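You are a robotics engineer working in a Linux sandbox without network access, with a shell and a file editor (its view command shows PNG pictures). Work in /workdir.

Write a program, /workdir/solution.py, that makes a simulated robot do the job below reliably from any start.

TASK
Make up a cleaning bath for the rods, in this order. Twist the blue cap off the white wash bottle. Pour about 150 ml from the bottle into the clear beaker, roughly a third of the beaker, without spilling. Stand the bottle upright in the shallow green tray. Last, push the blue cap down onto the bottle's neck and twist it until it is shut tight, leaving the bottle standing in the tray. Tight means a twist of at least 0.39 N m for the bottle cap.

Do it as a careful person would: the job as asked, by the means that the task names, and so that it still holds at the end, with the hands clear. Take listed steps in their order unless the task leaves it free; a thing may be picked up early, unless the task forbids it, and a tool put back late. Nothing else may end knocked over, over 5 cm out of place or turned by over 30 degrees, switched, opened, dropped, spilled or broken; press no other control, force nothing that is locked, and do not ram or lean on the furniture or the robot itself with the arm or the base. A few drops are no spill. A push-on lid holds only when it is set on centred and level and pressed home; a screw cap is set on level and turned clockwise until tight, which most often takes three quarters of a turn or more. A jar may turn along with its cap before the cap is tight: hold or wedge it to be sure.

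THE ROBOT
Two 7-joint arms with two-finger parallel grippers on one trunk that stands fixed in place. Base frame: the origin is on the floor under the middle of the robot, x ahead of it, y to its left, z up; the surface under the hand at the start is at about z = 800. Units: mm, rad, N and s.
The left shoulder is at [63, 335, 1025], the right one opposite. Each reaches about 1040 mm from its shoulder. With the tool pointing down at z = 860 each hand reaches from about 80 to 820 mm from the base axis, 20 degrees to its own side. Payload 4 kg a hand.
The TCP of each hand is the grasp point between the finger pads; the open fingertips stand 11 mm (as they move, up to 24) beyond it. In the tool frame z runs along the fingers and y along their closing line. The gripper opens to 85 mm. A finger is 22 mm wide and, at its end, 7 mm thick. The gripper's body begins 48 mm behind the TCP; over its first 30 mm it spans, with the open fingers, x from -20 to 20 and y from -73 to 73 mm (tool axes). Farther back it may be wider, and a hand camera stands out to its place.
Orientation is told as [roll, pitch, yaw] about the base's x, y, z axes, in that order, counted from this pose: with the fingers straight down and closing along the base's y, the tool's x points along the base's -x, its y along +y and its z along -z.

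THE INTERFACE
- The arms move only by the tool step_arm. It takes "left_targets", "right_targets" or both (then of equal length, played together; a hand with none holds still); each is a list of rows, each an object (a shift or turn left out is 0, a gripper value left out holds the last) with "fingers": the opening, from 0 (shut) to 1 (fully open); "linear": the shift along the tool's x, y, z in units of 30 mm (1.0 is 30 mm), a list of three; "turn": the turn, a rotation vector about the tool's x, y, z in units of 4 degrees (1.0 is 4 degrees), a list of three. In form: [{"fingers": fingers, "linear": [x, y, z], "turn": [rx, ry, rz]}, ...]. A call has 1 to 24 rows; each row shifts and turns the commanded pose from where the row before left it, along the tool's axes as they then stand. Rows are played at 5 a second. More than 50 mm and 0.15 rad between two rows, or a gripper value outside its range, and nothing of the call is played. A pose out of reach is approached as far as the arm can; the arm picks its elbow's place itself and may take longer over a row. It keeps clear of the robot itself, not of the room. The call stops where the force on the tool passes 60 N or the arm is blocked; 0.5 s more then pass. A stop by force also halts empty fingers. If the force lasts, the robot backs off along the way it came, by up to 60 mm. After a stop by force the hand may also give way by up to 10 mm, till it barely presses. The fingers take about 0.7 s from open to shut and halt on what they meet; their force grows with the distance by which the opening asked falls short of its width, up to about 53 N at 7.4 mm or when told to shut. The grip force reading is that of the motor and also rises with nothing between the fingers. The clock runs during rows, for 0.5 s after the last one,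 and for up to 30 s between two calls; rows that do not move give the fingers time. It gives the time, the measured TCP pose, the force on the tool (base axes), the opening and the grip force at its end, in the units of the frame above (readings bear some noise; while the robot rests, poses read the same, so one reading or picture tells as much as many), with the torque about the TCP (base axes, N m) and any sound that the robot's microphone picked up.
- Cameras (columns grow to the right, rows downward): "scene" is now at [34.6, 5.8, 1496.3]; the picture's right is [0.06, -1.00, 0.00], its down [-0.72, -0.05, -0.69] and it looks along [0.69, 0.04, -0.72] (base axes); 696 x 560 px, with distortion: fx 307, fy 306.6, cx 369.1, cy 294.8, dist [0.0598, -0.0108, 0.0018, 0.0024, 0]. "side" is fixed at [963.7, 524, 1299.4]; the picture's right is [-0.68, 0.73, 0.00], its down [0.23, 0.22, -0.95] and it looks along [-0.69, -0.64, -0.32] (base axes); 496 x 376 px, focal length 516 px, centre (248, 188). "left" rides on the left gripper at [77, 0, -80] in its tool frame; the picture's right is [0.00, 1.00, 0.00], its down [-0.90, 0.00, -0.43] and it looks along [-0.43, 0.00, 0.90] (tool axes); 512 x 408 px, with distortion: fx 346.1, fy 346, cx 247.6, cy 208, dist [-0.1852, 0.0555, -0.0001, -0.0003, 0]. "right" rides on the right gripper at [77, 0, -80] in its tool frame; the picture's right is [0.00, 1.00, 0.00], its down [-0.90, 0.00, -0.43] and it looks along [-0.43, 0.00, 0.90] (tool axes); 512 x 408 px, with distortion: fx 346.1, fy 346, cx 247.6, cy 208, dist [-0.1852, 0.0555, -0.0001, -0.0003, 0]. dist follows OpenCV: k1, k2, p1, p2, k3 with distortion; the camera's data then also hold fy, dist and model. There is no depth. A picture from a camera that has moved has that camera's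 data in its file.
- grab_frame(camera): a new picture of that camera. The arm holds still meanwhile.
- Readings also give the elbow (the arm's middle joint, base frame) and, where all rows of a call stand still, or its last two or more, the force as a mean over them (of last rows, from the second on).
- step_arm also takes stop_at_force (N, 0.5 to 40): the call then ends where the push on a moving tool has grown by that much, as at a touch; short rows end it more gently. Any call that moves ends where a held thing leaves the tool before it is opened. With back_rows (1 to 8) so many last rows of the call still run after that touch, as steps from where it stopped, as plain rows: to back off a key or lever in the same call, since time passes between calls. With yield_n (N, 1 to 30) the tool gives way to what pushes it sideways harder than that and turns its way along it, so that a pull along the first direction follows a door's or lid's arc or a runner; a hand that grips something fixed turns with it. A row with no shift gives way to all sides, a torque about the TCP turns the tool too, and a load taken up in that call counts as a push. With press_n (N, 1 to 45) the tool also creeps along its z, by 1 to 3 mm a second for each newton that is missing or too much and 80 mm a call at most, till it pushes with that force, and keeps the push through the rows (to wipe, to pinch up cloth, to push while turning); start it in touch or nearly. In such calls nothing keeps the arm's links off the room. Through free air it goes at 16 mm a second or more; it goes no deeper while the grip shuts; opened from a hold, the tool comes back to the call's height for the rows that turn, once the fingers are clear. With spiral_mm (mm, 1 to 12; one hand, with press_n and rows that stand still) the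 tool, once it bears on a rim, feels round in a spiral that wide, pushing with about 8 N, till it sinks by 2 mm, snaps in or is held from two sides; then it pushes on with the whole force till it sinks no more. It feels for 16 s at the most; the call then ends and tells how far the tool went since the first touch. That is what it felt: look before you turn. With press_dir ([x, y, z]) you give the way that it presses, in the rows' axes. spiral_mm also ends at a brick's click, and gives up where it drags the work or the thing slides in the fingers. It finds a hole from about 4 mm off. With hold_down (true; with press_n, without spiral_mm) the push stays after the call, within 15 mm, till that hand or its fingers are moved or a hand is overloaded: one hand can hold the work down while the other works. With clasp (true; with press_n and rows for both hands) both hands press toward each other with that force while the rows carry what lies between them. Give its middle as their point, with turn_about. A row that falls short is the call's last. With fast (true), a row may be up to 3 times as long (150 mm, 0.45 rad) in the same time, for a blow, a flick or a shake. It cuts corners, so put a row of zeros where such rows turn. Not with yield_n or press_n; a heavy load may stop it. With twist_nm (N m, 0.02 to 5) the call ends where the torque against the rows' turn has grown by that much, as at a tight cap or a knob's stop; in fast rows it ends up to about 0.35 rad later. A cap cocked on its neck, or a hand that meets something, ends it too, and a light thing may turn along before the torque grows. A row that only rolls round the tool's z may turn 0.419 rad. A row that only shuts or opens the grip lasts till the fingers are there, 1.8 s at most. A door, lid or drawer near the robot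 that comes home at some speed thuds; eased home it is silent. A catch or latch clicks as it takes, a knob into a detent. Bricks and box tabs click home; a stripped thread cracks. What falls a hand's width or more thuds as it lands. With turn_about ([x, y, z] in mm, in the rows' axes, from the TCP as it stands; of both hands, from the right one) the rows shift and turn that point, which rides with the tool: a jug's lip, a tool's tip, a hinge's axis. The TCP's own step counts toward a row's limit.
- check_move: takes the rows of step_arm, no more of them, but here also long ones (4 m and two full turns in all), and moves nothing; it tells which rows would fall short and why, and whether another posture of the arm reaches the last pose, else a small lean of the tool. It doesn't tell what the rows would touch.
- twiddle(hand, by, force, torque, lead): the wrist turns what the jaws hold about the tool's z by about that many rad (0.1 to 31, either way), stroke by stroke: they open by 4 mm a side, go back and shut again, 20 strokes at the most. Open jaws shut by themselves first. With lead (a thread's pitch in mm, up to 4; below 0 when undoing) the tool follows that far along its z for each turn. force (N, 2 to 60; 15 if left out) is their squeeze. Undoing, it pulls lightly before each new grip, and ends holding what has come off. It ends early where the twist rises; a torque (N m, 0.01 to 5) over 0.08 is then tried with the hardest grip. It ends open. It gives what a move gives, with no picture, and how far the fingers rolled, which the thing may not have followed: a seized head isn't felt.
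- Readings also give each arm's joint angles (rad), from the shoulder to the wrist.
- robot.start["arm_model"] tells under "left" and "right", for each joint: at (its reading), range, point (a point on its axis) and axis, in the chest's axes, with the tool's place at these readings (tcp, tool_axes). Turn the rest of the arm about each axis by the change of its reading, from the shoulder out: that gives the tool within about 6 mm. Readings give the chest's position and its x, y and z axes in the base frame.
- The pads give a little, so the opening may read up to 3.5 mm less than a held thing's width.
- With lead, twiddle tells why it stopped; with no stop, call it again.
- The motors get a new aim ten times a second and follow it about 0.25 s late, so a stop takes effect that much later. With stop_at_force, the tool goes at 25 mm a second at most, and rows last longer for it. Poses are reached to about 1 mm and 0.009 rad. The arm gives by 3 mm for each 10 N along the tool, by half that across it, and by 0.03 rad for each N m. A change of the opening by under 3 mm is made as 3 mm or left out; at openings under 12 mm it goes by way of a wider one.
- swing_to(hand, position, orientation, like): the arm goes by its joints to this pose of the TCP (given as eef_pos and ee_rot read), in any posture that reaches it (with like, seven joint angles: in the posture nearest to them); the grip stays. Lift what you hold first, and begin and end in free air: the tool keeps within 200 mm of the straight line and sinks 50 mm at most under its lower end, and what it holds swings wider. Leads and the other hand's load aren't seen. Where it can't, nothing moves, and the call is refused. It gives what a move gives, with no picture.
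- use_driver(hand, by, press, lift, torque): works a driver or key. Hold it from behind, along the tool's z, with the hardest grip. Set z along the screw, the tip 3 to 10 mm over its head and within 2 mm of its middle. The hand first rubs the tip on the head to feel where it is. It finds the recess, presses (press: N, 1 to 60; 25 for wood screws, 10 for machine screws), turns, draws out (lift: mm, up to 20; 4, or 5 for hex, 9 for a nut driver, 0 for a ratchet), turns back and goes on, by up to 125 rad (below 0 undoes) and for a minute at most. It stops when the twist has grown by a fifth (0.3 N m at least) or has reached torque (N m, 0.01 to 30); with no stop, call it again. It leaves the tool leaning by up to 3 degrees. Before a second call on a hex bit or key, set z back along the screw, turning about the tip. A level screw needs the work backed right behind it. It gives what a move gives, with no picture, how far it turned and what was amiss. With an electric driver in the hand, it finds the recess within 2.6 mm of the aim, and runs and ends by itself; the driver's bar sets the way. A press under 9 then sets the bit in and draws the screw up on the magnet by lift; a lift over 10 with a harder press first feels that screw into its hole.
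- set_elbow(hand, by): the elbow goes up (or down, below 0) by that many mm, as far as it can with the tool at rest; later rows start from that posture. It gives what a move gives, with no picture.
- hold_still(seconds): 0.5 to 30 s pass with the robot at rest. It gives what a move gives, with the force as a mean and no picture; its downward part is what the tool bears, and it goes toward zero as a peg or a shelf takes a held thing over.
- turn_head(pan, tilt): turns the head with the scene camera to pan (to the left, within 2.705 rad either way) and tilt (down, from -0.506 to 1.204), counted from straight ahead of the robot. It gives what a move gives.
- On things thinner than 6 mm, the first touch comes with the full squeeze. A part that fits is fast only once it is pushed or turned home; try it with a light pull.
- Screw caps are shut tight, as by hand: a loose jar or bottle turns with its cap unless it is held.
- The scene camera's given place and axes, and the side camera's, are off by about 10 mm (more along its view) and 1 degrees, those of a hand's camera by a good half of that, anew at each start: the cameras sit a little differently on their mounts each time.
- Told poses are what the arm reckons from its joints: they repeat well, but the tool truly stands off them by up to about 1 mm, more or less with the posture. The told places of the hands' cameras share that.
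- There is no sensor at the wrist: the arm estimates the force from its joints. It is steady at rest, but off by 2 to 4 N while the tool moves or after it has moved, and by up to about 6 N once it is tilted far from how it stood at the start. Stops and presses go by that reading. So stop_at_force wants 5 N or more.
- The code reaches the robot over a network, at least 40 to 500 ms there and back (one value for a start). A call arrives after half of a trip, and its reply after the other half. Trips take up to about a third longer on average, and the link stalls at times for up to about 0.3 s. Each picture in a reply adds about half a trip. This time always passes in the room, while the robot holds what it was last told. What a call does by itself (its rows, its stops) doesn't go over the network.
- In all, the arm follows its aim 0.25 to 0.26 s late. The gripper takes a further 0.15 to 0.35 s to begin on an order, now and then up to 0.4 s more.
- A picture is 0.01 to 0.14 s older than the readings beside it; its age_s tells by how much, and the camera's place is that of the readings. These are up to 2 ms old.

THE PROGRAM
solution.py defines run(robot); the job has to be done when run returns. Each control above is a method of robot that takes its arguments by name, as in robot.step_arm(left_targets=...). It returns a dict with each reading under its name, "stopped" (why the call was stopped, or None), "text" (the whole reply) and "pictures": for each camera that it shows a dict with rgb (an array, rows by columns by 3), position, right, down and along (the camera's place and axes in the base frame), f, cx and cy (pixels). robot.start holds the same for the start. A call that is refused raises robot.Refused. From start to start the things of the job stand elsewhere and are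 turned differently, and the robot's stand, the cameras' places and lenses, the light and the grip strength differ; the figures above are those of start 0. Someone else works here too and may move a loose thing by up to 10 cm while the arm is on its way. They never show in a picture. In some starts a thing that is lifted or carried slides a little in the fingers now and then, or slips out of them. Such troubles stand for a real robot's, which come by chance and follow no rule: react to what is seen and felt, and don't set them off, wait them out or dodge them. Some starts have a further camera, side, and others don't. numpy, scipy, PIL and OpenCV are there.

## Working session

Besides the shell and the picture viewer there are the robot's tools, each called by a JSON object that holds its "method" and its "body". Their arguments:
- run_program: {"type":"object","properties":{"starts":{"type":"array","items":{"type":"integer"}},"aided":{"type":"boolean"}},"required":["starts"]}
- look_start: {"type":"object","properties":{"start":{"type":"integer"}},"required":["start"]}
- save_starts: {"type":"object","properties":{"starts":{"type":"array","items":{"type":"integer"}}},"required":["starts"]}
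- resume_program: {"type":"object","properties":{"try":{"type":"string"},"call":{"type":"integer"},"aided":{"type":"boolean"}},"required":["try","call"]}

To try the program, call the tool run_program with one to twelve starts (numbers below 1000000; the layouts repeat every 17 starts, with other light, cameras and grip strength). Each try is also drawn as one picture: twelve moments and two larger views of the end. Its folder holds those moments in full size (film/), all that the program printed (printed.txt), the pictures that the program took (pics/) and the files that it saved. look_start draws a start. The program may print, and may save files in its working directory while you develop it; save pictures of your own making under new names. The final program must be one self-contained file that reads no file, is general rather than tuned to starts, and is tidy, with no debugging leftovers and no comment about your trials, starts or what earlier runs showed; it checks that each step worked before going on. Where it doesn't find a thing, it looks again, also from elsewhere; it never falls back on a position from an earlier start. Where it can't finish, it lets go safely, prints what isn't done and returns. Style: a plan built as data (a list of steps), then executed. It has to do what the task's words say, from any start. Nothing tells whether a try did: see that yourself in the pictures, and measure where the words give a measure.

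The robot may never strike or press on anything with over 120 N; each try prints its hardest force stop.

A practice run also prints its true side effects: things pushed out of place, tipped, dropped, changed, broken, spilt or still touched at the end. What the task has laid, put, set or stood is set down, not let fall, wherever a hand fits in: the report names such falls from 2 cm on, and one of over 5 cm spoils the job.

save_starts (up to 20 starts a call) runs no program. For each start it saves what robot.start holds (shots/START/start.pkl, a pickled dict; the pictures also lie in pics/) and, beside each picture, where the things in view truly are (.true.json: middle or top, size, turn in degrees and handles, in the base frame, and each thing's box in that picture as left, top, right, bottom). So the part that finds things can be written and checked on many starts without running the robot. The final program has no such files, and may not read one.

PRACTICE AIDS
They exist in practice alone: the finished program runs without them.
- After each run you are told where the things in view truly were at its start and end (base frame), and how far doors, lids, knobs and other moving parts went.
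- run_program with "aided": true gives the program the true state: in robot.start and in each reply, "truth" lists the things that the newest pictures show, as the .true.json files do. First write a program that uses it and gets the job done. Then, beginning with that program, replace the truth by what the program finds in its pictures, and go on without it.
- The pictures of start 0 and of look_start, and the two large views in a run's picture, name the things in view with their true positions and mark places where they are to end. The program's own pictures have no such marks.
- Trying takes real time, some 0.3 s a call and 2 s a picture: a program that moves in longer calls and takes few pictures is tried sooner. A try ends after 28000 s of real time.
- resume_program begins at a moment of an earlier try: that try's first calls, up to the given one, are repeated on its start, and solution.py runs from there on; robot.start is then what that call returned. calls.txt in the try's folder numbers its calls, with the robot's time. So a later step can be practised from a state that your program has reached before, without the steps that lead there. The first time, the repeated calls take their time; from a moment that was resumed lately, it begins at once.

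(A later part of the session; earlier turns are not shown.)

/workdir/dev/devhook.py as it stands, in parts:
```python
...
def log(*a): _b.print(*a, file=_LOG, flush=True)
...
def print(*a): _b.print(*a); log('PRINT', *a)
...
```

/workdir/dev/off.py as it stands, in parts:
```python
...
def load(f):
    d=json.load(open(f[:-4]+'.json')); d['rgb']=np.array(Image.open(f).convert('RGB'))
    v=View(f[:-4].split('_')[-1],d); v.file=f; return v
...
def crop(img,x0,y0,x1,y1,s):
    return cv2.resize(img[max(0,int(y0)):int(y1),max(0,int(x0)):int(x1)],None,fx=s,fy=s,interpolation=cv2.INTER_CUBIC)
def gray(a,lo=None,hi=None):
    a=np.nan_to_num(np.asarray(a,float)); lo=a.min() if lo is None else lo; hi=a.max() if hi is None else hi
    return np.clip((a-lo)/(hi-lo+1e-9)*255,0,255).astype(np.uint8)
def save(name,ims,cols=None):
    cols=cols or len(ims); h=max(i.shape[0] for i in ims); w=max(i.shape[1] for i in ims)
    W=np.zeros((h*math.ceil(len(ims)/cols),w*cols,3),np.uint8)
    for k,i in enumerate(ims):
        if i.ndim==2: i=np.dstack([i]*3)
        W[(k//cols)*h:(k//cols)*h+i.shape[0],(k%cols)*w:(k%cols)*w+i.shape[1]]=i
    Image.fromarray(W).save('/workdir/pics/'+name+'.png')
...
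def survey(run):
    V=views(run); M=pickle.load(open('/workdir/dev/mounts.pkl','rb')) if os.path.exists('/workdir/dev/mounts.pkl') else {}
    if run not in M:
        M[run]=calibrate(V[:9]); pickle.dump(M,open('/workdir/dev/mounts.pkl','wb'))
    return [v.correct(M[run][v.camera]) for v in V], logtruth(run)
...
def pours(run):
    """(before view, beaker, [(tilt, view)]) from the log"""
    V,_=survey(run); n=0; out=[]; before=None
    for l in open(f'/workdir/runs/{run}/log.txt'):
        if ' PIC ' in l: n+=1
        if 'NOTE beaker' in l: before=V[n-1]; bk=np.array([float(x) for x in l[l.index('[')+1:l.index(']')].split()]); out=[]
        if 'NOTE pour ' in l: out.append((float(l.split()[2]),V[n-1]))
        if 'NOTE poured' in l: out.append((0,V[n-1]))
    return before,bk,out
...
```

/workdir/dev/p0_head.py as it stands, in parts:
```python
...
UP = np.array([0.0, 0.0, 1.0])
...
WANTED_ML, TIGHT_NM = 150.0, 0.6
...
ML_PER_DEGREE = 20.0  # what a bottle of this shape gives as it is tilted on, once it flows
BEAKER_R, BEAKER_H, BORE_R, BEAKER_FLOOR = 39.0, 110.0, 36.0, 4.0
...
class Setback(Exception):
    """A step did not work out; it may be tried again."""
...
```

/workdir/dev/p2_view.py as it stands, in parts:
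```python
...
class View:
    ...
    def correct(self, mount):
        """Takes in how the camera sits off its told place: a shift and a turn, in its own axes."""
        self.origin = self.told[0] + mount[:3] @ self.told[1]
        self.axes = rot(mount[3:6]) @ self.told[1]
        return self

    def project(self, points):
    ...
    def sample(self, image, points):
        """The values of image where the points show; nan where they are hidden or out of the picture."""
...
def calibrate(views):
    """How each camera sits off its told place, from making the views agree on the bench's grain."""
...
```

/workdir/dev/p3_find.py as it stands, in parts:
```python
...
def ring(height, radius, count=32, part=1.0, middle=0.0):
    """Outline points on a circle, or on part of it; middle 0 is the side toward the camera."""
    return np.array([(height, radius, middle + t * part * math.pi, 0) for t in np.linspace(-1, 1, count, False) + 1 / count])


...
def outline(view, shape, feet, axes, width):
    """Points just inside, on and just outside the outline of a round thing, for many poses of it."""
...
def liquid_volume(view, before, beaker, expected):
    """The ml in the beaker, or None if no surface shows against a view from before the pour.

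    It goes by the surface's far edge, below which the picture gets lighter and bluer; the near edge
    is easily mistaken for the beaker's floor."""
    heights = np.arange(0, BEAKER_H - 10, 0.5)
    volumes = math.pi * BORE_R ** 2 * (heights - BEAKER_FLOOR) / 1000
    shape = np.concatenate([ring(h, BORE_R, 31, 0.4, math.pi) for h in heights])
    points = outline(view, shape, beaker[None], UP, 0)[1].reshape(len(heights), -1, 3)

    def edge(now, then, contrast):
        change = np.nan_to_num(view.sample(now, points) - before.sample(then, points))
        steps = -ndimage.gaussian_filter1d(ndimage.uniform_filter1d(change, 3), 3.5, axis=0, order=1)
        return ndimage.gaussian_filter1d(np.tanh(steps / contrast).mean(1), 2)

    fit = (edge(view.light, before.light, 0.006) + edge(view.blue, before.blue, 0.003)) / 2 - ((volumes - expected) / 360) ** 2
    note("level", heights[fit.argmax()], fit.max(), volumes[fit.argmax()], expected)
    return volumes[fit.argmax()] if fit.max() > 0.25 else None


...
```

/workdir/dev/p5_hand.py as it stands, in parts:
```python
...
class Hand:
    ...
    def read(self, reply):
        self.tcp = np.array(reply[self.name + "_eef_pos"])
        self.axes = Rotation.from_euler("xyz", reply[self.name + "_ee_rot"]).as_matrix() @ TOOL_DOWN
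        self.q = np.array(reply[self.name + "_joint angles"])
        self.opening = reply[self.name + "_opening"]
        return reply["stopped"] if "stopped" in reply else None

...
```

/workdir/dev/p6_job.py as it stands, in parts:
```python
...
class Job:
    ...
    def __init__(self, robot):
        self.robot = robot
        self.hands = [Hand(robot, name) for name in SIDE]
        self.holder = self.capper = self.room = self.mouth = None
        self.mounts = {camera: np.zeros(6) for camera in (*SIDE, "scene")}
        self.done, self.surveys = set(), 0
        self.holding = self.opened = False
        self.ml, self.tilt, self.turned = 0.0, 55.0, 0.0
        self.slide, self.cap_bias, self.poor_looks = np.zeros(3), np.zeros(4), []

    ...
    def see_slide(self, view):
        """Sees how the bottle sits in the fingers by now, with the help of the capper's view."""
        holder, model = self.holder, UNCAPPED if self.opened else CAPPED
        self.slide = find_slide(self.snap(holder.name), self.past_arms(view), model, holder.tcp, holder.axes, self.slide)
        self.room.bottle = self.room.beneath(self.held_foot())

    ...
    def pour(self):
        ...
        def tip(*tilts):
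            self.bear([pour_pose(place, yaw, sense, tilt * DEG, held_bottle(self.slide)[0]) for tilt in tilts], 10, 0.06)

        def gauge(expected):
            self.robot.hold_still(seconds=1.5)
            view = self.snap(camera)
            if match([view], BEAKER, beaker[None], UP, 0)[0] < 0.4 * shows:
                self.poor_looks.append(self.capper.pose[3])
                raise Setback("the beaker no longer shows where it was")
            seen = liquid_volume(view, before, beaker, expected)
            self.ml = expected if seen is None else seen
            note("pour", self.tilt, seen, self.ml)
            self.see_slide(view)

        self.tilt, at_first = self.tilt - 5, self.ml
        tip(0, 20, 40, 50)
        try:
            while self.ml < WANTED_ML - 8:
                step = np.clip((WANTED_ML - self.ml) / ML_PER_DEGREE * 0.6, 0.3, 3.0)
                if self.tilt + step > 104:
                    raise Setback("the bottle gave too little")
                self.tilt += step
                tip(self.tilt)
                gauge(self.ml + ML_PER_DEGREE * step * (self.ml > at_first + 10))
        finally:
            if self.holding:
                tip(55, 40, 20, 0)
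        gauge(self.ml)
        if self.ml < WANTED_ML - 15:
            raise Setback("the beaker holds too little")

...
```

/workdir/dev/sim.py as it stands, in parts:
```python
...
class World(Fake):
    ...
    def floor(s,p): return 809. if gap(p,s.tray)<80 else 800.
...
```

```bash
cd /workdir/dev; cat > t_ds.py <<'E'
exec(open('off.py').read())
note=lambda *a:None
D={}
if os.path.exists('pours.pkl'): D=pickle.load(open('pours.pkl','rb'))
for r in sorted(os.listdir('../runs')):
    f=f'../runs/{r}/log.txt'
    if r in D or not os.path.exists(f): continue
    t=open(f).read()
    if 'NOTE beaker' not in t or 'NOTE pour ' not in t: continue
    try:
        files=[x for x in sorted(glob.glob(f'/workdir/runs/{r}/pics/*.png')) if '/000_' not in x]
        M=pickle.load(open('mounts.pkl','rb'))
        if r not in M:
            M[r]=calibrate([load(x) for x in files[:9]]); pickle.dump(M,open('mounts.pkl','wb'))
        n=0; out=[]; before=None; res=[]
        for l in open(f):
            if ' PIC ' in l: n+=1
            if 'NOTE beaker' in l:
                before=files[n-1]; bk=np.array([float(x) for x in l[l.index('[')+1:l.index(']')].split()]); out=[]; res.append((before,bk,out))
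            if 'NOTE pour ' in l and before: 
                w=l.split(); out.append((float(w[2]),None if w[3]=='None' else float(w[3]),files[n-1]))
        D[r]=(M[r],[x for x in res if x[2]])
        print(r,[[(t,s and round(s)) for t,s,_ in x[2] if t>76] for x in res],flush=True)
    except Exception as e: print(r,'ERR',e)
pickle.dump(D,open('pours.pkl','wb'))
E
time python3 t_ds.py
```

```text
010_start22 [[(78.0, 6), (80.0, 12), (82.0, 22), (84.0, 32), (85.03, 39), (85.33, 40)]]
011_start22 [[(77.0, 53), (80.0, 11), (83.0, 25), (84.84, 34), (85.58, 38), (85.88, 44)]]
011_start23 [[(77.0, 37), (80.0, 12), (83.0, 26), (84.67, 35), (85.35, 42)]]
012_start36 [[(77.0, 7), (80.0, 14), (83.0, 27), (84.61, 35), (85.32, 42)]]
012_start40 [[(77.0, 52), (80.0, 12), (83.0, 25), (84.81, 36), (85.41, 40)]]
020_start35 [[(77.0, 42), (80.0, 12), (83.0, 25), (84.81, 28), (86.25, 28), (87.69, 51)]]
020_start39 [[(77.0, 68), (80.0, 14), (83.0, 26), (84.76, 36), (85.32, 39), (85.62, 40)]]
021_start0 [[(77.0, None), (80.0, None), (83.0, 12), (86.0, 18), (89.0, 35), (92.0, 47), (95.0, 77), (97.18, 73), (99.48, 79), (101.6, 81), (103.66, 83)], [(100.65, None), (102.65, None)]]
021_start17 [[(77.0, None), (80.0, 28), (83.0, 73), (85.3, 122), (86.14, 155), (86.14, 151)]]
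021_start37 [[(77.0, None), (80.0, 33), (83.0, 94), (84.69, 126), (85.4, 157), (85.4, 153)]]
021_start38 [[(77.0, None), (80.0, 22), (83.0, 81), (85.06, 126), (85.77, 155), (85.77, 155)]]
023_start0 [[(77.0, None), (80.0, 24), (83.0, 83), (85.0, 134), (85.47, 157), (85.47, 153)]]
023_start41 [[(77.0, None), (80.0, 35), (83.0, 83), (85.0, 134), (85.47, 153), (85.47, 155)]]
023_start42 [[(77.0, None), (80.0, 31), (83.0, 86), (84.93, 128), (85.59, 159), (85.59, 161)]]
024_start43 [[(77.0, None), (80.0, 28), (83.0, 90), (84.81, 126), (85.53, 151), (85.53, 159)]]
024_start44 [[(77.0, None), (80.0, 28), (83.0, 83), (85.0, 134), (85.47, 159), (85.47, 161)]]
024_start45 [[], [], [], [], [(78.0, None), (81.0, 65), (83.55, 114), (84.63, 134), (85.09, None), (85.39, 163), (85.39, 169)]]
024_start46 [[], [], [], [], [], []]
024_start47 [[(77.0, None), (80.0, 20), (83.0, 83), (85.0, 124), (85.77, 147), (85.77, 153)]]
025_start45 [[(77.0, -2), (80.0, 33), (83.0, 86), (84.93, 128), (85.59, 153), (85.59, 159)]]
025_start46 [[(77.0, None), (80.0, 28), (83.0, 83), (85.0, 126), (85.71, 157), (85.71, 161)]]
025_start48 [[(77.0, None), (80.0, 22), (83.0, 81), (85.06, 122), (85.89, 145), (86.19, 165), (86.19, 161)]]
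025_start49 [[(77.0, None), (80.0, 28), (83.0, 83), (85.0, 130), (85.59, 159), (85.59, 161)]]
025_start53 [[(77.0, None), (80.0, 28), (83.0, 81), (85.06, 126), (85.77, 161), (85.77, 161)]]
025_start57 [[(77.0, None), (80.0, 33), (83.0, 81), (85.06, 128), (85.71, 147), (85.71, 155)]]
026_start123457 [[(77.0, None), (80.0, 22), (83.0, 79), (85.12, 128), (85.77, 151), (85.77, 155)]]
026_start262144 [[(77.0, None), (80.0, 28), (83.0, 81), (85.06, 134), (85.53, 157), (85.53, 163)]]
026_start40404 [[(77.0, None), (80.0, 35), (83.0, 83), (85.0, 134), (85.47, 151), (85.47, 163)]]
026_start46 [[(77.0, None), (80.0, 24), (83.0, 73), (85.3, 126), (86.01, 159), (86.01, 159)]]
026_start50 [[(77.0, None), (80.0, 26), (83.0, 81), (85.06, 132), (85.59, 157), (85.59, 159)]]
026_start5555 [[(77.0, None), (80.0, 26), (83.0, 90), (84.81, 120), (85.71, 153), (85.71, 155)]]
026_start777001 [[(77.0, None), (80.0, 31), (83.0, 75), (85.24, 122), (86.08, 136), (86.48, 130), (87.08, 134), (87.54, 134), (88.01, 134), (88.48, 138), (88.83, 138), (89.18, 138), (89.52, 138), (89.87, 140), (90.17, 142), (90.17, 136)]]
026_start911223 [[(77.0, None), (80.0, 28), (83.0, 86), (84.93, 134), (85.4, 151), (85.4, 153)]]
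real	0m26.730s
user	0m40.444s
sys	0m0.322s
```

```bash
cd /workdir/dev; cat > lv.py <<'E'
exec(open('off.py').read())
note=lambda *a:None
D=pickle.load(open('pours.pkl','rb'))
def series():
    for r,(M,res) in D.items():
        if r=='021_start0': continue
        for before,bk,out in res:
            b=load(before); b.correct(M[b.camera])
            yield r,b,bk,[(t,s,load(f).correct(M[b.camera])) for t,s,f in out if t>73]
E
cat > t_lv2.py <<'E'
exec(open('lv.py').read())
ims=[]
for r,b,bk,P in list(series())[int(sys.argv[1]):int(sys.argv[2])]:
    t,s,v=P[-2]
    c=b.project(bk+45*UP); k=300/np.linalg.norm(bk-b.origin)
    box=(c[0]-58*k,c[1]-75*k,c[0]+58*k,c[1]+75*k); sc=1.65/k
    im=crop(v.rgb,*box,sc)[::-1,::-1].copy(); cv2.putText(im,f'{r[4:]} {t}',(2,15),0,0.45,(255,0,0),1); ims.append(im)
    d=np.log(v.rgb+20.)-np.log(b.rgb+20.)
    ims.append(crop(gray(d,-0.35,0.35),*box,sc)[::-1,::-1].copy())
save('m',ims,10)
E
python3 t_lv2.py 7 32
```

```text
Traceback (most recent call last):
  File "/workdir/dev/t_lv2.py", line 4, in <module>
    t,s,v=P[-2]
          ~^^^^
IndexError: list index out of range
```

View /workdir/pics/m.png

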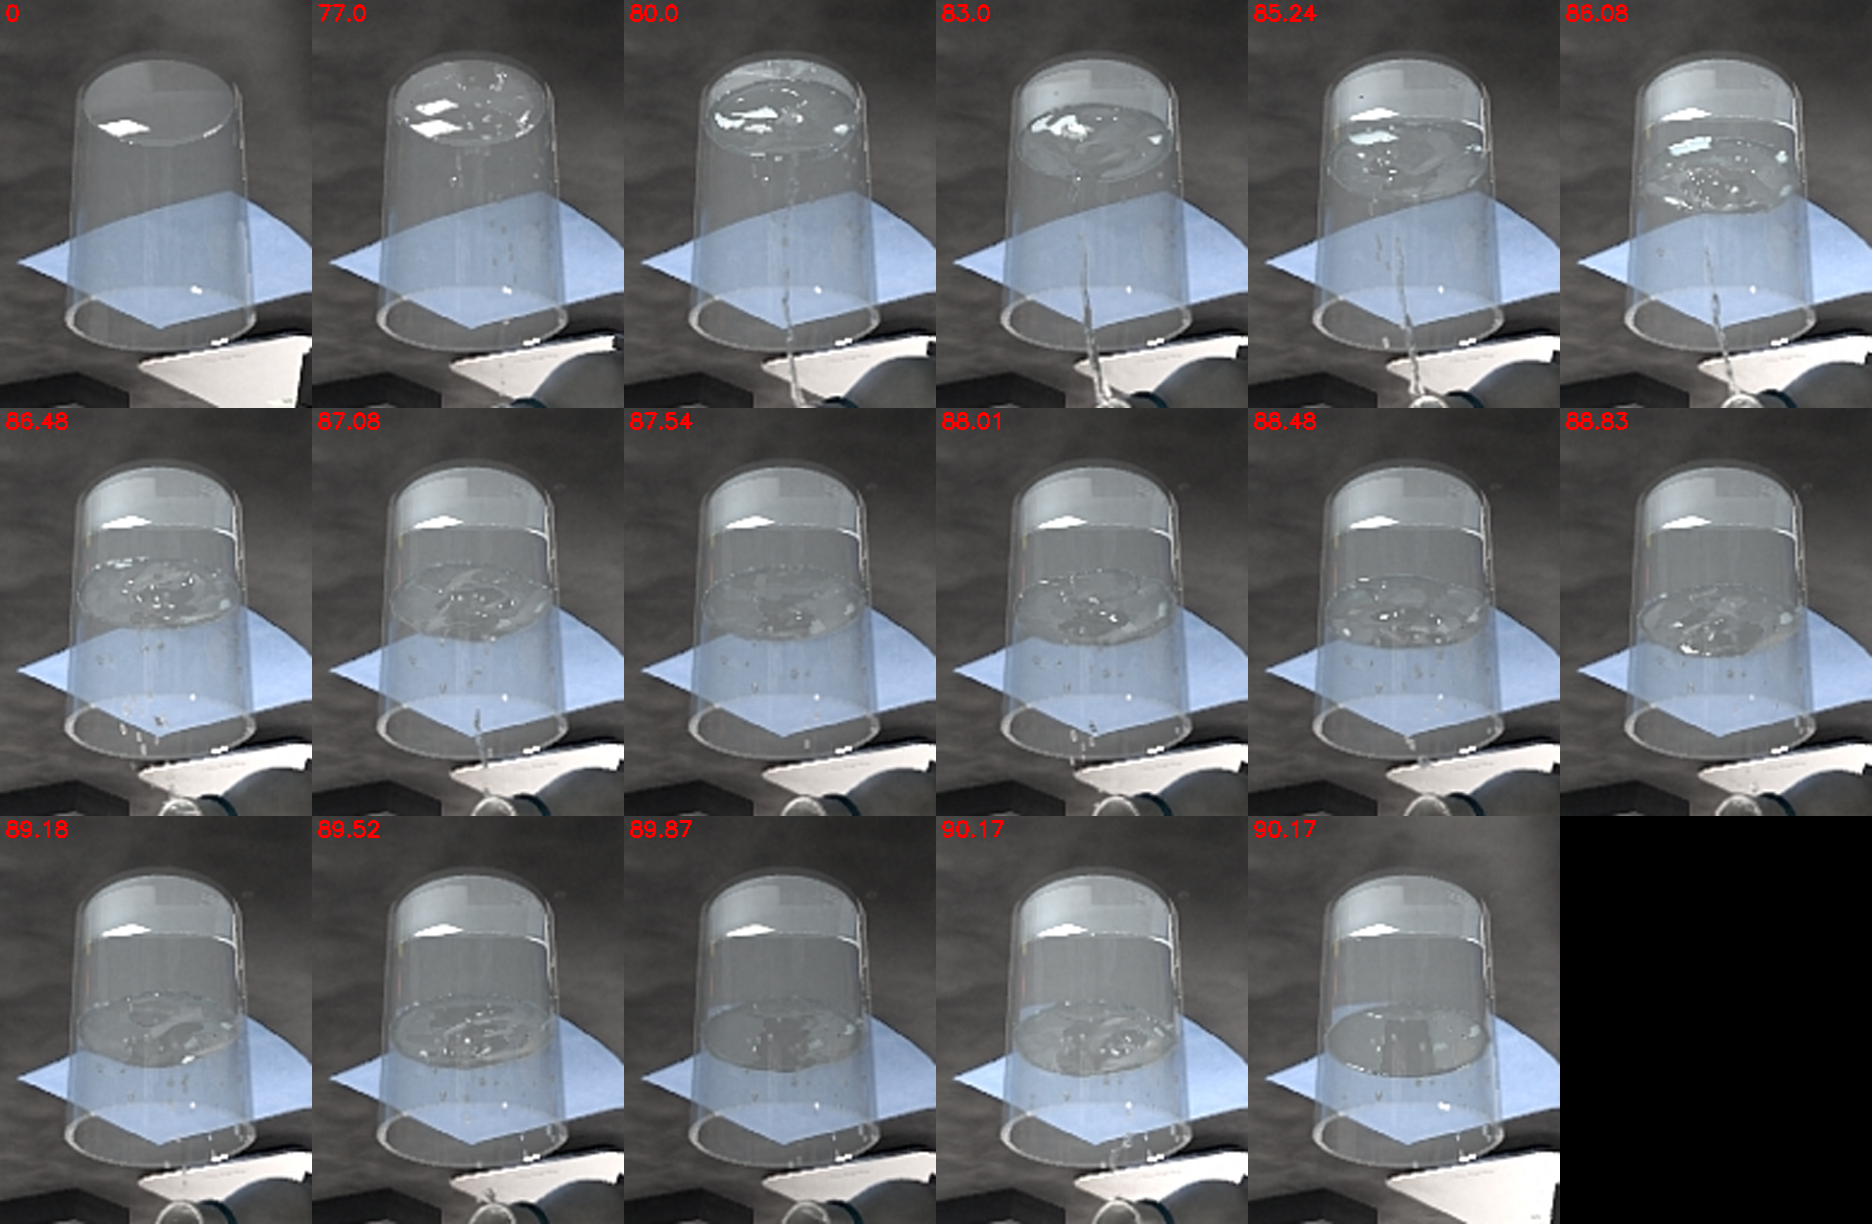

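```bash
cd /workdir/dev; sed -i "s/        for before,bk,out in res:/        for before,bk,out in res:\n            if len([1 for t,_,_ in out if t>76])<3: continue/" lv.py; python3 t_lv2.py 7 32 && echo ok
```

```text
ok
```

View /workdir/pics/m.png

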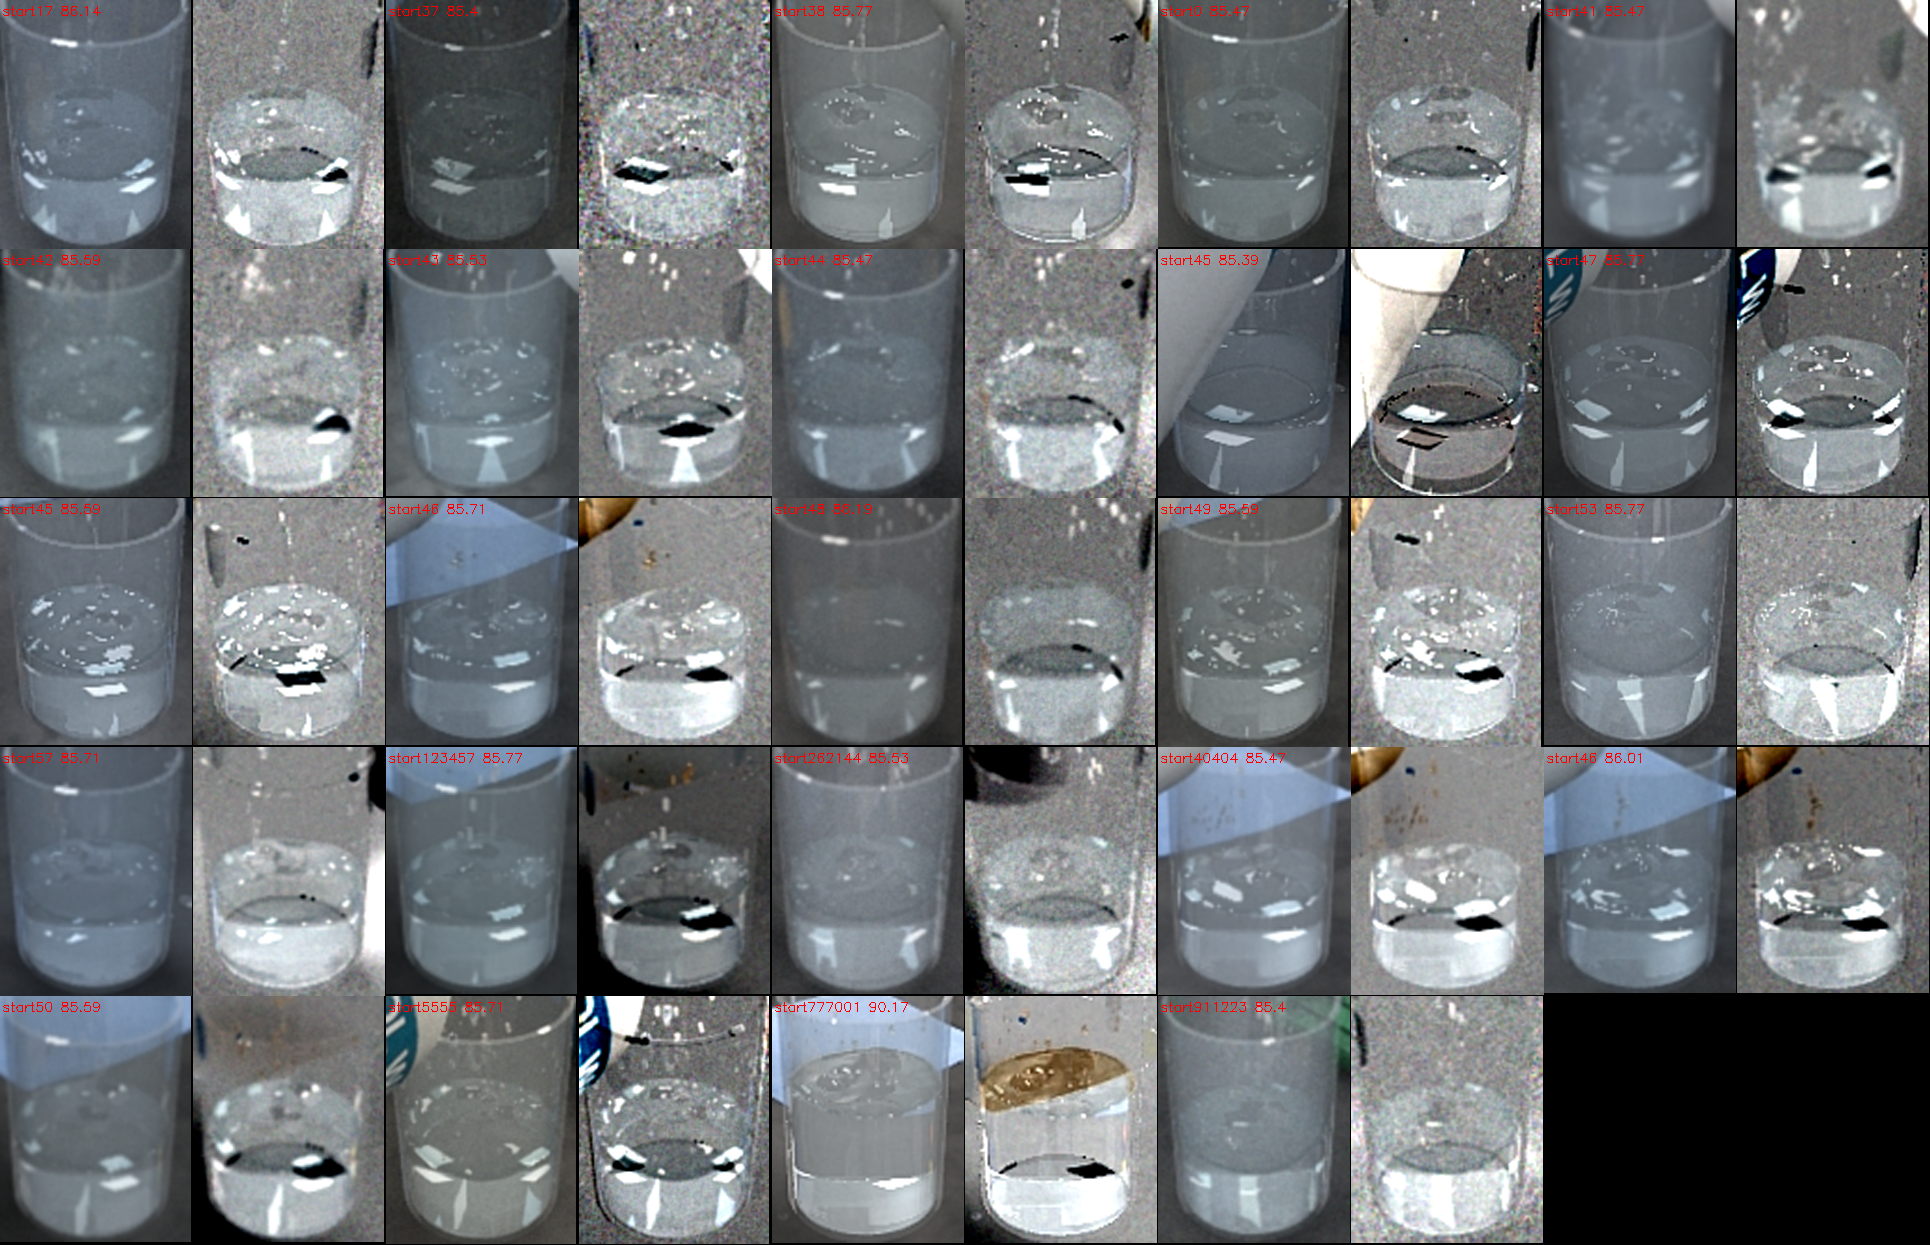

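```bash
cd /workdir/dev; cat > t_lv3.py <<'E'
exec(open('lv.py').read())
heights = np.arange(0, BEAKER_H - 10, 0.5)
volumes = math.pi * BORE_R ** 2 * (heights - BEAKER_FLOOR) / 1000
shape = np.concatenate([ring(h, BORE_R, 31, 0.4, math.pi) for h in heights])
S=[]
for r,b,bk,P in series():
    pts=outline(b, shape, bk[None], UP, 0)[1].reshape(len(heights), -1, 3)
    g=lambda v:np.array([v.sample(v.light,pts),v.sample(v.blue,pts)])
    S.append((r,g(b),[(t,g(v)) for t,_,v in P]))
pickle.dump(S,open('maps.pkl','wb'))
for r,b,P in S: print(r, 'light', np.nanmedian(b[0,20:50]).round(2), np.nanpercentile(b[0,20:120],[2,50,98]).round(2),'blue',np.nanmedian(b[1,20:50]).round(2), np.nanpercentile(b[1,20:120],[2,50,98]).round(2), 'surface',np.nanmedian(P[-1][1][:,55:75],axis=(1,2)).round(2))
E
python3 t_lv3.py
```

```text
010_start22 light 4.92 [4.8  4.93 5.01] blue 0.06 [0.05 0.06 0.07] surface [4.84 0.08]
011_start22 light 5.09 [4.99 5.1  5.15] blue 0.07 [0.06 0.07 0.07] surface [5.09 0.09]
011_start23 light 5.11 [4.96 5.13 5.21] blue 0.05 [0.04 0.05 0.06] surface [5.24 0.08]
012_start36 light 4.97 [4.83 4.99 5.1 ] blue 0.06 [0.04 0.06 0.07] surface [4.94 0.08]
012_start40 light 5.0 [4.85 5.02 5.12] blue 0.04 [0.03 0.04 0.06] surface [4.98 0.07]
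020_start35 light 4.83 [4.67 4.85 4.94] blue 0.06 [0.04 0.06 0.11] surface [4.92 0.08]
020_start39 light 4.62 [4.51 4.63 4.72] blue 0.06 [0.04 0.06 0.07] surface [4.79 0.09]
021_start17 light 4.78 [4.7  4.8  4.88] blue 0.06 [-0.02  0.06  0.08] surface [4.91 0.1 ]
021_start37 light 4.36 [4.27 4.38 4.45] blue 0.06 [0.03 0.06 0.08] surface [4.48 0.08]
021_start38 light 4.91 [4.78 4.93 4.99] blue 0.06 [0.04 0.06 0.07] surface [5.16 0.07]
023_start0 light 4.74 [4.67 4.76 4.85] blue 0.06 [-0.01  0.06  0.07] surface [4.9  0.09]
023_start41 light 4.84 [4.7  4.85 4.95] blue 0.06 [0.06 0.06 0.08] surface [4.91 0.09]
023_start42 light 4.78 [4.64 4.8  4.89] blue 0.06 [0.05 0.06 0.08] surface [4.88 0.09]
024_start43 light 4.9 [4.75 4.91 4.98] blue 0.06 [0.05 0.06 0.13] surface [4.98 0.09]
024_start44 light 4.77 [4.68 4.78 4.85] blue 0.06 [0.04 0.06 0.08] surface [4.79 0.09]
024_start45 light 4.77 [4.68 4.77 4.84] blue 0.06 [0.04 0.06 0.08] surface [4.89 0.09]
024_start47 light 4.73 [4.64 4.74 4.82] blue 0.06 [0.05 0.06 0.07] surface [4.95 0.09]
025_start45 light 4.78 [4.65 4.79 4.82] blue 0.06 [0.05 0.06 0.07] surface [4.91 0.09]
025_start46 light 4.7 [4.61 4.71 5.01] blue 0.06 [0.05 0.07 0.25] surface [4.76 0.08]
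025_start48 light 4.72 [4.66 4.73 4.78] blue 0.05 [0.   0.05 0.07] surface [4.76 0.08]
025_start49 light 4.71 [4.63 4.73 4.8 ] blue 0.06 [0.04 0.06 0.07] surface [4.85 0.08]
025_start53 light 4.87 [4.73 4.89 4.99] blue 0.06 [0.04 0.06 0.07] surface [4.99 0.08]
025_start57 light 4.73 [4.64 4.74 4.84] blue 0.07 [0.05 0.07 0.08] surface [4.9 0.1]
026_start123457 light 4.93 [4.83 4.93 4.98] blue 0.07 [0.06 0.06 0.07] surface [4.91 0.09]
026_start262144 light 4.9 [4.77 4.92 5.02] blue 0.05 [0.04 0.05 0.07] surface [5.05 0.08]
026_start40404 light 4.87 [4.78 4.88 5.18] blue 0.06 [0.05 0.06 0.25] surface [4.94 0.08]
026_start46 light 4.87 [4.77 4.88 5.18] blue 0.06 [0.05 0.07 0.25] surface [4.81 0.08]
026_start50 light 4.77 [4.69 4.78 5.05] blue 0.06 [0.05 0.06 0.27] surface [4.86 0.09]
026_start5555 light 4.86 [4.76 4.87 4.94] blue 0.05 [0.04 0.05 0.06] surface [5.04 0.08]
026_start777001 light 4.9 [4.81 4.92 5.22] blue 0.05 [0.03 0.06 0.25] surface [5.03 0.06]
026_start911223 light 4.89 [4.74 4.91 5.  ] blue 0.05 [0.04 0.05 0.07] surface [4.99 0.07]
```

```bash
cd /workdir/dev; cat > t_lv4.py <<'E'
import pickle, numpy as np, math, warnings
from scipy import ndimage
warnings.simplefilter('ignore')
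S=pickle.load(open('maps.pkl','rb'))
heights = np.arange(0, 100, 0.5); volumes = math.pi * 36 ** 2 * (heights - 4) / 1000
def true(t): return np.interp(t,[78.3,80,83,85,85.6,86.1,90.2],[0,28,83,130,155,163,240])
def reader(b,n,mode):
    def edge(i,contrast,margin):
        change=np.nan_to_num(n[i]-b[i])
        sign=np.where(b[i]>np.nanpercentile(b[i],25)+margin,-1,1)
        if mode==1: change=change*sign
        steps = -ndimage.gaussian_filter1d(ndimage.uniform_filter1d(change, 3), 3.5, axis=0, order=1)
        if mode==2: steps=steps*sign
        return ndimage.gaussian_filter1d(np.tanh(steps / contrast).mean(1), 2)
    return (edge(0,0.006,0.22)+edge(1,0.003,0.06))/2
for mode in (0,1,2):
    errs=[];margins=[]
    for r,b,P in S:
        row=[]
        for t,n in P:
            f=reader(b,n,mode); tv=true(t); k=f.argmax()
            near=np.abs(volumes-tv)<22
            if t>79:
                margins.append(f[near].max()-f[~near].max()); errs.append(volumes[k]-tv)
            row.append(f'{t:.1f}:{volumes[k]:.0f}({f[k]:.2f})')
        if any(s in r for s in ('777001','start35','40404','024_start45','start50')): print(mode,r,*row)
    m=np.array(margins); print('mode',mode,'n',len(m),'bad',(m<0).sum(),'margin pct',np.percentile(m,[2,10,50]).round(2))
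E
python3 t_lv4.py
```

```text
0 020_start35 74.0:155(0.06) 77.0:6(0.14) 80.0:26(0.54) 83.0:88(0.35) 84.8:128(0.34) 86.2:155(0.39) 87.7:189(0.51)
0 024_start45 75.0:98(0.04) 78.0:47(0.19) 81.0:65(0.49) 83.5:114(0.44) 84.6:134(0.40) 85.1:145(0.24) 85.4:163(0.26) 85.4:167(0.66)
0 026_start40404 74.0:366(0.20) 77.0:344(0.20) 80.0:35(0.48) 83.0:83(0.54) 85.0:134(0.48) 85.5:151(0.58) 85.5:163(0.47)
0 026_start50 74.0:177(0.13) 77.0:177(0.16) 80.0:26(0.56) 83.0:83(0.62) 85.1:132(0.68) 85.6:159(0.69) 85.6:159(0.65)
0 026_start777001 74.0:124(0.20) 77.0:122(0.24) 80.0:31(0.56) 83.0:75(0.63) 85.2:122(0.70) 86.1:136(0.67) 86.5:130(0.50) 87.1:134(0.57) 87.5:134(0.60) 88.0:134(0.61) 88.5:138(0.57) 88.8:138(0.55) 89.2:138(0.63) 89.5:138(0.50) 89.9:140(0.59) 90.2:143(0.60) 90.2:136(0.67)
mode 0 n 164 bad 12 margin pct [-0.49  0.03  0.3 ]
1 020_start35 74.0:-10(0.07) 77.0:4(0.17) 80.0:26(0.54) 83.0:88(0.35) 84.8:128(0.35) 86.2:155(0.38) 87.7:189(0.50)
1 024_start45 75.0:29(0.09) 78.0:47(0.20) 81.0:65(0.49) 83.5:114(0.44) 84.6:134(0.40) 85.1:145(0.24) 85.4:163(0.26) 85.4:167(0.66)
1 026_start40404 74.0:22(0.05) 77.0:175(0.30) 80.0:35(0.48) 83.0:83(0.54) 85.0:134(0.48) 85.5:151(0.55) 85.5:161(0.41)
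1 026_start50 74.0:332(0.11) 77.0:375(0.09) 80.0:26(0.56) 83.0:83(0.62) 85.1:132(0.68) 85.6:153(0.62) 85.6:157(0.66)
1 026_start777001 74.0:371(0.17) 77.0:208(0.10) 80.0:31(0.56) 83.0:75(0.63) 85.2:116(0.54) 86.1:157(0.63) 86.5:171(0.81) 87.1:187(0.79) 87.5:197(0.73) 88.0:208(0.77) 88.5:216(0.80) 88.8:232(0.78) 89.2:232(0.76) 89.5:238(0.83) 89.9:242(0.85) 90.2:250(0.88) 90.2:252(0.87)
mode 1 n 164 bad 1 margin pct [0.02 0.12 0.33]
2 020_start35 74.0:157(0.06) 77.0:6(0.14) 80.0:26(0.54) 83.0:88(0.35) 84.8:128(0.34) 86.2:155(0.38) 87.7:189(0.51)
2 024_start45 75.0:98(0.04) 78.0:47(0.19) 81.0:65(0.49) 83.5:114(0.44) 84.6:134(0.40) 85.1:145(0.24) 85.4:163(0.26) 85.4:167(0.66)
2 026_start40404 74.0:163(0.09) 77.0:-4(0.11) 80.0:35(0.48) 83.0:83(0.54) 85.0:134(0.48) 85.5:151(0.58) 85.5:161(0.35)
2 026_start50 74.0:330(0.12) 77.0:322(0.11) 80.0:26(0.56) 83.0:83(0.62) 85.1:132(0.68) 85.6:153(0.63) 85.6:155(0.57)
2 026_start777001 74.0:116(0.14) 77.0:116(0.19) 80.0:31(0.56) 83.0:75(0.63) 85.2:118(0.62) 86.1:155(0.63) 86.5:171(0.78) 87.1:187(0.77) 87.5:197(0.73) 88.0:208(0.79) 88.5:216(0.80) 88.8:232(0.79) 89.2:232(0.77) 89.5:236(0.85) 89.9:240(0.87) 90.2:248(0.86) 90.2:250(0.86)
mode 2 n 164 bad 0 margin pct [0.02 0.12 0.33]
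```

```bash
cd /workdir/dev; python3 - <<'E'
s=open('p3_find.py').read()
old=s[s.index('    It goes by the surface\'s far edge'):s.index('    note("level"')]
new='''    It goes by the surface's far edge, below which the picture gets lighter and bluer, or less so where
    what lies behind is light or blue itself; the near edge is easily mistaken for the beaker's floor."""
    heights = np.arange(0, BEAKER_H - 10, 0.5)
    volumes = math.pi * BORE_R ** 2 * (heights - BEAKER_FLOOR) / 1000
    shape = np.concatenate([ring(h, BORE_R, 31, 0.4, math.pi) for h in heights])
    points = outline(view, shape, beaker[None], UP, 0)[1].reshape(len(heights), -1, 3)

    def edge(now, then, contrast, liquid):
        behind = before.sample(then, points)
        change = np.nan_to_num(view.sample(now, points) - behind)
        steps = -ndimage.gaussian_filter1d(ndimage.uniform_filter1d(change, 3), 3.5, axis=0, order=1)
        steps[behind > np.nanpercentile(behind, 25) + liquid] *= -1
        return ndimage.gaussian_filter1d(np.tanh(steps / contrast).mean(1), 2)

    fit = (edge(view.light, before.light, 0.006, 0.22) + edge(view.blue, before.blue, 0.003, 0.06)) / 2
    fit -= ((volumes - expected) / 360) ** 2
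'''
s=s.replace(old,new); open('p3_find.py','w').write(s)
s=open('p6_job.py').read()
old=s[s.index('            seen = liquid_volume('):s.index('        if self.ml < WANTED_ML - 15:')]
new='''            seen = liquid_volume(view, before, beaker, expected)
            note("pour", self.tilt, seen, expected)
            self.see_slide(view)
            return expected if seen is None else seen

        tip(*np.linspace(0, self.tilt, 6))
        try:
            while self.ml < WANTED_ML - 8:
                step = np.clip((WANTED_ML - self.ml) / ML_PER_DEGREE * 0.6, 0.3, 3.0)
                if self.tilt + step > 104:
                    raise Setback("the bottle gave too little")
                tip(self.tilt + step)
                given = ML_PER_DEGREE * step * (self.ml > 10)
                self.tilt, self.ml = self.tilt + step, self.ml + given
                # Nothing can be poured back, so a level that hardly seems to rise is not believed.
                self.ml = max(gauge(self.ml), self.ml - given / 2)
        finally:
            if self.holding:
                tip(55, 40, 20, 0)
        self.ml = (self.ml + gauge(self.ml)) / 2
'''
s=s.replace(old,new).replace("self.ml, self.tilt, self.turned = 0.0, 55.0, 0.0","self.ml, self.tilt, self.turned = 0.0, 50.0, 0.0")
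open('p6_job.py','w').write(s)
E
grep -n "REFUSED" -B12 ../runs/026_start50/log.txt | head -70 | cut -c1-260; grep -n "steer\|way of rest\|parks by" -A2 ../runs/026_start50/log.txt | grep -v "^--" | cut -c1-200 | head -80
```

```text
349-      r [543.0, -307.6, 885.4] [0.007, 0.0, 1.311] F[-0.3, 1.0, 0.5] Tz-0.07 o60.1 g0.1 q[2.62, -0.73, 2.27, 1.64, 0.61, 1.08, -2.36]
350-166 PIC 80 right {"bottle": [[534.0, -162.0, 903.0], 0], "beaker": [[626.0, 108.0, 855.0], 0], "cap": [[543.0, -310.0, 808.0], 0], "tray": [[530.0, -162.0, 808.0], 0]}
351-   NOTE loose cap [ 543.08 -307.51  800.  ] None 0.76 False
352-167 step_arm 349.5 {'right_targets': 3}    
353-      r [542.0, -307.0, 841.8] [0.007, -0.002, 1.311] F[1.2, 0.2, 0.7] Tz-0.09 o60.1 g0.0 q[2.64, -0.79, 2.31, 1.69, 0.68, 0.98, -2.41]
354-168 step_arm 351.5 {'right_targets': 5, 'stop_at_force': 6}    
355-      r [543.1, -307.3, 824.0] [0.007, -0.002, 1.311] F[0.8, 2.9, 0.8] Tz0.1 o60.1 g0.0 q[2.66, -0.82, 2.34, 1.7, 0.7, 0.94, -2.43]
356-169 step_arm 353.6 {'right_targets': 3}    
357-      r [542.9, -307.3, 824.3] [0.005, -0.002, 1.311] F[1.7, 2.8, -0.7] Tz0.13 o37.2 g64.3 q[2.66, -0.82, 2.34, 1.7, 0.7, 0.94, -2.43]
358-   NOTE by way of rest
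359-170 step_arm 357.3 {'right_targets': 11}    
360-      r [455.8, -328.2, 1171.6] [0.003, 0.002, 0.785] F[3.1, -0.1, 0.7] Tz0.03 o37.2 g64.5 q[2.43, -0.27, 2.2, 1.25, 0.22, 1.73, -2.53]
361:171 swing_to REFUSED it found no way there; nothing moved
362-PRINT Setback in 'push the cap onto the neck': it found no way there; nothing moved
363-   NOTE by way of rest
364:172 swing_to REFUSED it found no way there; nothing moved
365-PRINT Setback in 'push the cap onto the neck': it found no way there; nothing moved
366-   NOTE by way of rest
367:173 swing_to REFUSED it found no way there; nothing moved
368-PRINT Setback in 'push the cap onto the neck': it found no way there; nothing moved
369-   NOTE by way of rest
370:174 swing_to REFUSED it found no way there; nothing moved
371-PRINT Setback in 'push the cap onto the neck': it found no way there; nothing moved
372-   NOTE by way of rest
373:175 swing_to REFUSED it found no way there; nothing moved
374-PRINT Setback in 'push the cap onto the neck': it found no way there; nothing moved
375-   NOTE by way of rest
376:176 swing_to REFUSED it found no way there; nothing moved
35:   NOTE steer [ 632.46 -262.37 1130.89   -5.24    1.      0.  ] [1.54]
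36-20 step_arm 78.9 {'right_targets': 21}    
37-      r [633.0, -262.6, 1130.3] [0.005, -0.566, 1.042] F[1.3, 2.5, 0.0] Tz-0.27 o85.1 g0.1 q[0.16, 0.47, 0.56, 1.18, -0.81, 1.47, -1.71]
43:   NOTE steer [ 678.42 -280.22 1130.89   -4.97    1.      0.  ] [0.63]
44-24 step_arm 85.2 {'right_targets': 3}    
45-      r [678.4, -279.8, 1130.3] [0.0, -0.562, 1.307] F[2.1, 1.9, 0.9] Tz-0.11 o85.1 g0.1 q[-0.02, 0.72, 0.48, 0.72, -0.89, 1.76, -1.61]
60:   NOTE steer [ 568.38 -376.05 1203.37   -5.24    0.92    0.  ] [6.56]
61-32 step_arm 99.0 {'right_targets': 5}    
62-      r [567.8, -375.4, 1203.4] [0.004, -0.66, 1.045] F[1.0, 2.1, 0.0] Tz-0.18 o85.1 g0.1 q[-0.13, 0.39, 0.58, 1.12, -0.88, 1.74, -1.55]
93:   NOTE steer [539.48 -10.34 991.    -3.09   1.57   0.  ] [1.04]
94-48 step_arm 125.6 {'right_targets': 14}    
95-      r [538.9, -9.1, 1055.1] [0.004, -0.003, 2.096] F[2.6, 1.2, 1.6] Tz-0.01 o59.2 g0.1 q[0.74, 0.68, 0.36, 0.87, -0.23, 1.62, -1.51]
115:   NOTE steer [ 540.   -310.    824.5    -0.26    1.57    0.  ] [1.9]
116-58 step_arm 162.8 {'right_targets': 13}    
117-      r [540.9, -310.2, 886.4] [0.0, 0.003, -0.258] F[1.3, 0.4, 1.7] Tz0.07 o37.6 g63.8 q[-0.28, 0.63, -0.51, 1.61, 0.35, 1.0, 2.54]
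127:   NOTE steer [ 462.59   13.12 1130.89    0.52    1.      0.  ] [0.65]
128-63 step_arm 176.8 {'right_targets': 17}    
129-      r [464.3, 13.4, 1130.1] [0.0, -0.571, 0.522] F[1.8, 2.4, 0.2] Tz-0.22 o60.1 g0.0 q[0.09, 0.22, -0.86, 1.58, 0.47, 0.92, 2.58]
151:   NOTE by way of rest
152-75 step_arm 196.2 {'right_targets': 13}    
153-      r [456.8, -326.7, 1171.3] [0.003, -0.003, -0.527] F[0.3, 1.6, 1.0] Tz0.0 o60.1 g0.0 q[-0.37, 0.24, -0.52, 1.22, 0.12, 1.71, 2.5]
156:   NOTE steer [ 524.15  -67.6  1067.47   -5.24    0.81    0.  ] [1.23]
157-77 step_arm 210.6 {'right_targets': 23}    
158-      r [525.0, -67.1, 1067.4] [0.002, -0.759, 1.049] F[3.8, 1.9, 1.1] Tz0.03 o60.1 g0.1 q[0.54, 0.22, 0.4, 1.85, -0.97, 0.81, -1.66]
295:   NOTE steer [ 366.13 -256.08 1139.89   -5.76    1.      0.  ] [0.81]
296-139 step_arm 303.6 {'right_targets': 8}    
297-      r [366.2, -255.7, 1139.9] [0.003, -0.571, 0.52] F[1.5, 1.6, 0.4] Tz-0.28 o60.1 g0.1 q[0.4, -0.4, 0.26, 2.0, -0.13, 1.0, -2.71]
317:   NOTE steer [ 366.75 -437.69 1212.37   -5.24    0.92    0.  ] [1.61]
318-150 step_arm 320.6 {'right_targets': 5}    
319-      r [366.7, -437.1, 1211.9] [0.005, -0.658, 1.045] F[1.1, 2.3, 2.3] Tz-0.19 o60.1 g0.0 q[1.08, -0.48, 1.37, 1.48, -0.18, 1.61, -1.81]
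333:   NOTE steer [ 443.   -475.49 1212.37   -4.97    0.92    0.  ] [5.04]
334-158 step_arm 334.3 {'right_targets': 3}    
335-      r [442.8, -476.0, 1212.6] [0.005, -0.654, 1.302] F[1.3, 2.1, 1.5] Tz-0.22 o60.1 g0.0 q[1.7, -0.66, 1.72, 1.08, 0.01, 1.82, -1.74]
341:   NOTE steer [ 407.21 -444.19 1130.89   -5.5     1.      0.  ] [0.83]
342-162 step_arm 340.5 {'right_targets': 5}    
343-      r [407.4, -444.2, 1130.7] [0.004, -0.567, 0.78] F[1.3, 1.3, 1.3] Tz0.0 o60.1 g0.1 q[1.01, -0.34, 1.45, 1.73, -0.21, 1.27, -1.85]
347:   NOTE steer [ 543.06 -307.68  824.5    -4.97    1.57    0.  ] [1.6]
348-165 step_arm 346.8 {'right_targets': 9}    
349-      r [543.0, -307.6, 885.4] [0.007, 0.0, 1.311] F[-0.3, 1.0, 0.5] Tz-0.07 o60.1 g0.1 q[2.62, -0.73, 2.27, 1.64, 0.61, 1.08, -2.36]
358:   NOTE by way of rest
359-170 step_arm 357.3 {'right_targets': 11}    
360-      r [455.8, -328.2, 1171.6] [0.003, 0.002, 0.785] F[3.1, -0.1, 0.7] Tz0.03 o37.2 g64.5 q[2.43, -0.27, 2.2, 1.25, 0.22, 1.73, -2.53]
363:   NOTE by way of rest
364-172 swing_to REFUSED it found no way there; nothing moved
365-PRINT Setback in 'push the cap onto the neck': it found no way there; nothing moved
366:   NOTE by way of rest
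367-173 swing_to REFUSED it found no way there; nothing moved
368-PRINT Setback in 'push the cap onto the neck': it found no way there; nothing moved
369:   NOTE by way of rest
370-174 swing_to REFUSED it found no way there; nothing moved
371-PRINT Setback in 'push the cap onto the neck': it found no way there; nothing moved
372:   NOTE by way of rest
373-175 swing_to REFUSED it found no way there; nothing moved
374-PRINT Setback in 'push the cap onto the neck': it found no way there; nothing moved
375:   NOTE by way of rest
376-176 swing_to REFUSED it found no way there; nothing moved
377-PRINT Setback in 'push the cap onto the neck': it found no way there; nothing moved
378:   NOTE steer [ 510.   -340.    824.5    -5.24    1.57    0.  ] [1.52]
379-177 step_arm 366.8 {'right_targets': 8}    
380-      r [509.6, -339.6, 886.0] [0.0, -0.004, 1.044] F[1.5, -0.5, 1.3] Tz0.11 o37.2 g64.3 q[2.54, -0.63, 2.33, 1.76, 0.54, 0.98, -2.52]
391:   NOTE steer [ 511.26 -244.64 1188.21   -4.97    1.35    0.  ] [6.21]
392-183 step_arm 380.1 {'right_targets': 10}    
393-      r [511.4, -244.0, 1189.1] [0.002, -0.216, 1.314] F[1.0, 0.9, 0.1] Tz-0.02 o60.1 g0.1 q[2.53, -0.45, 2.01, 1.08, 0.24, 1.71, -2.22]
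```

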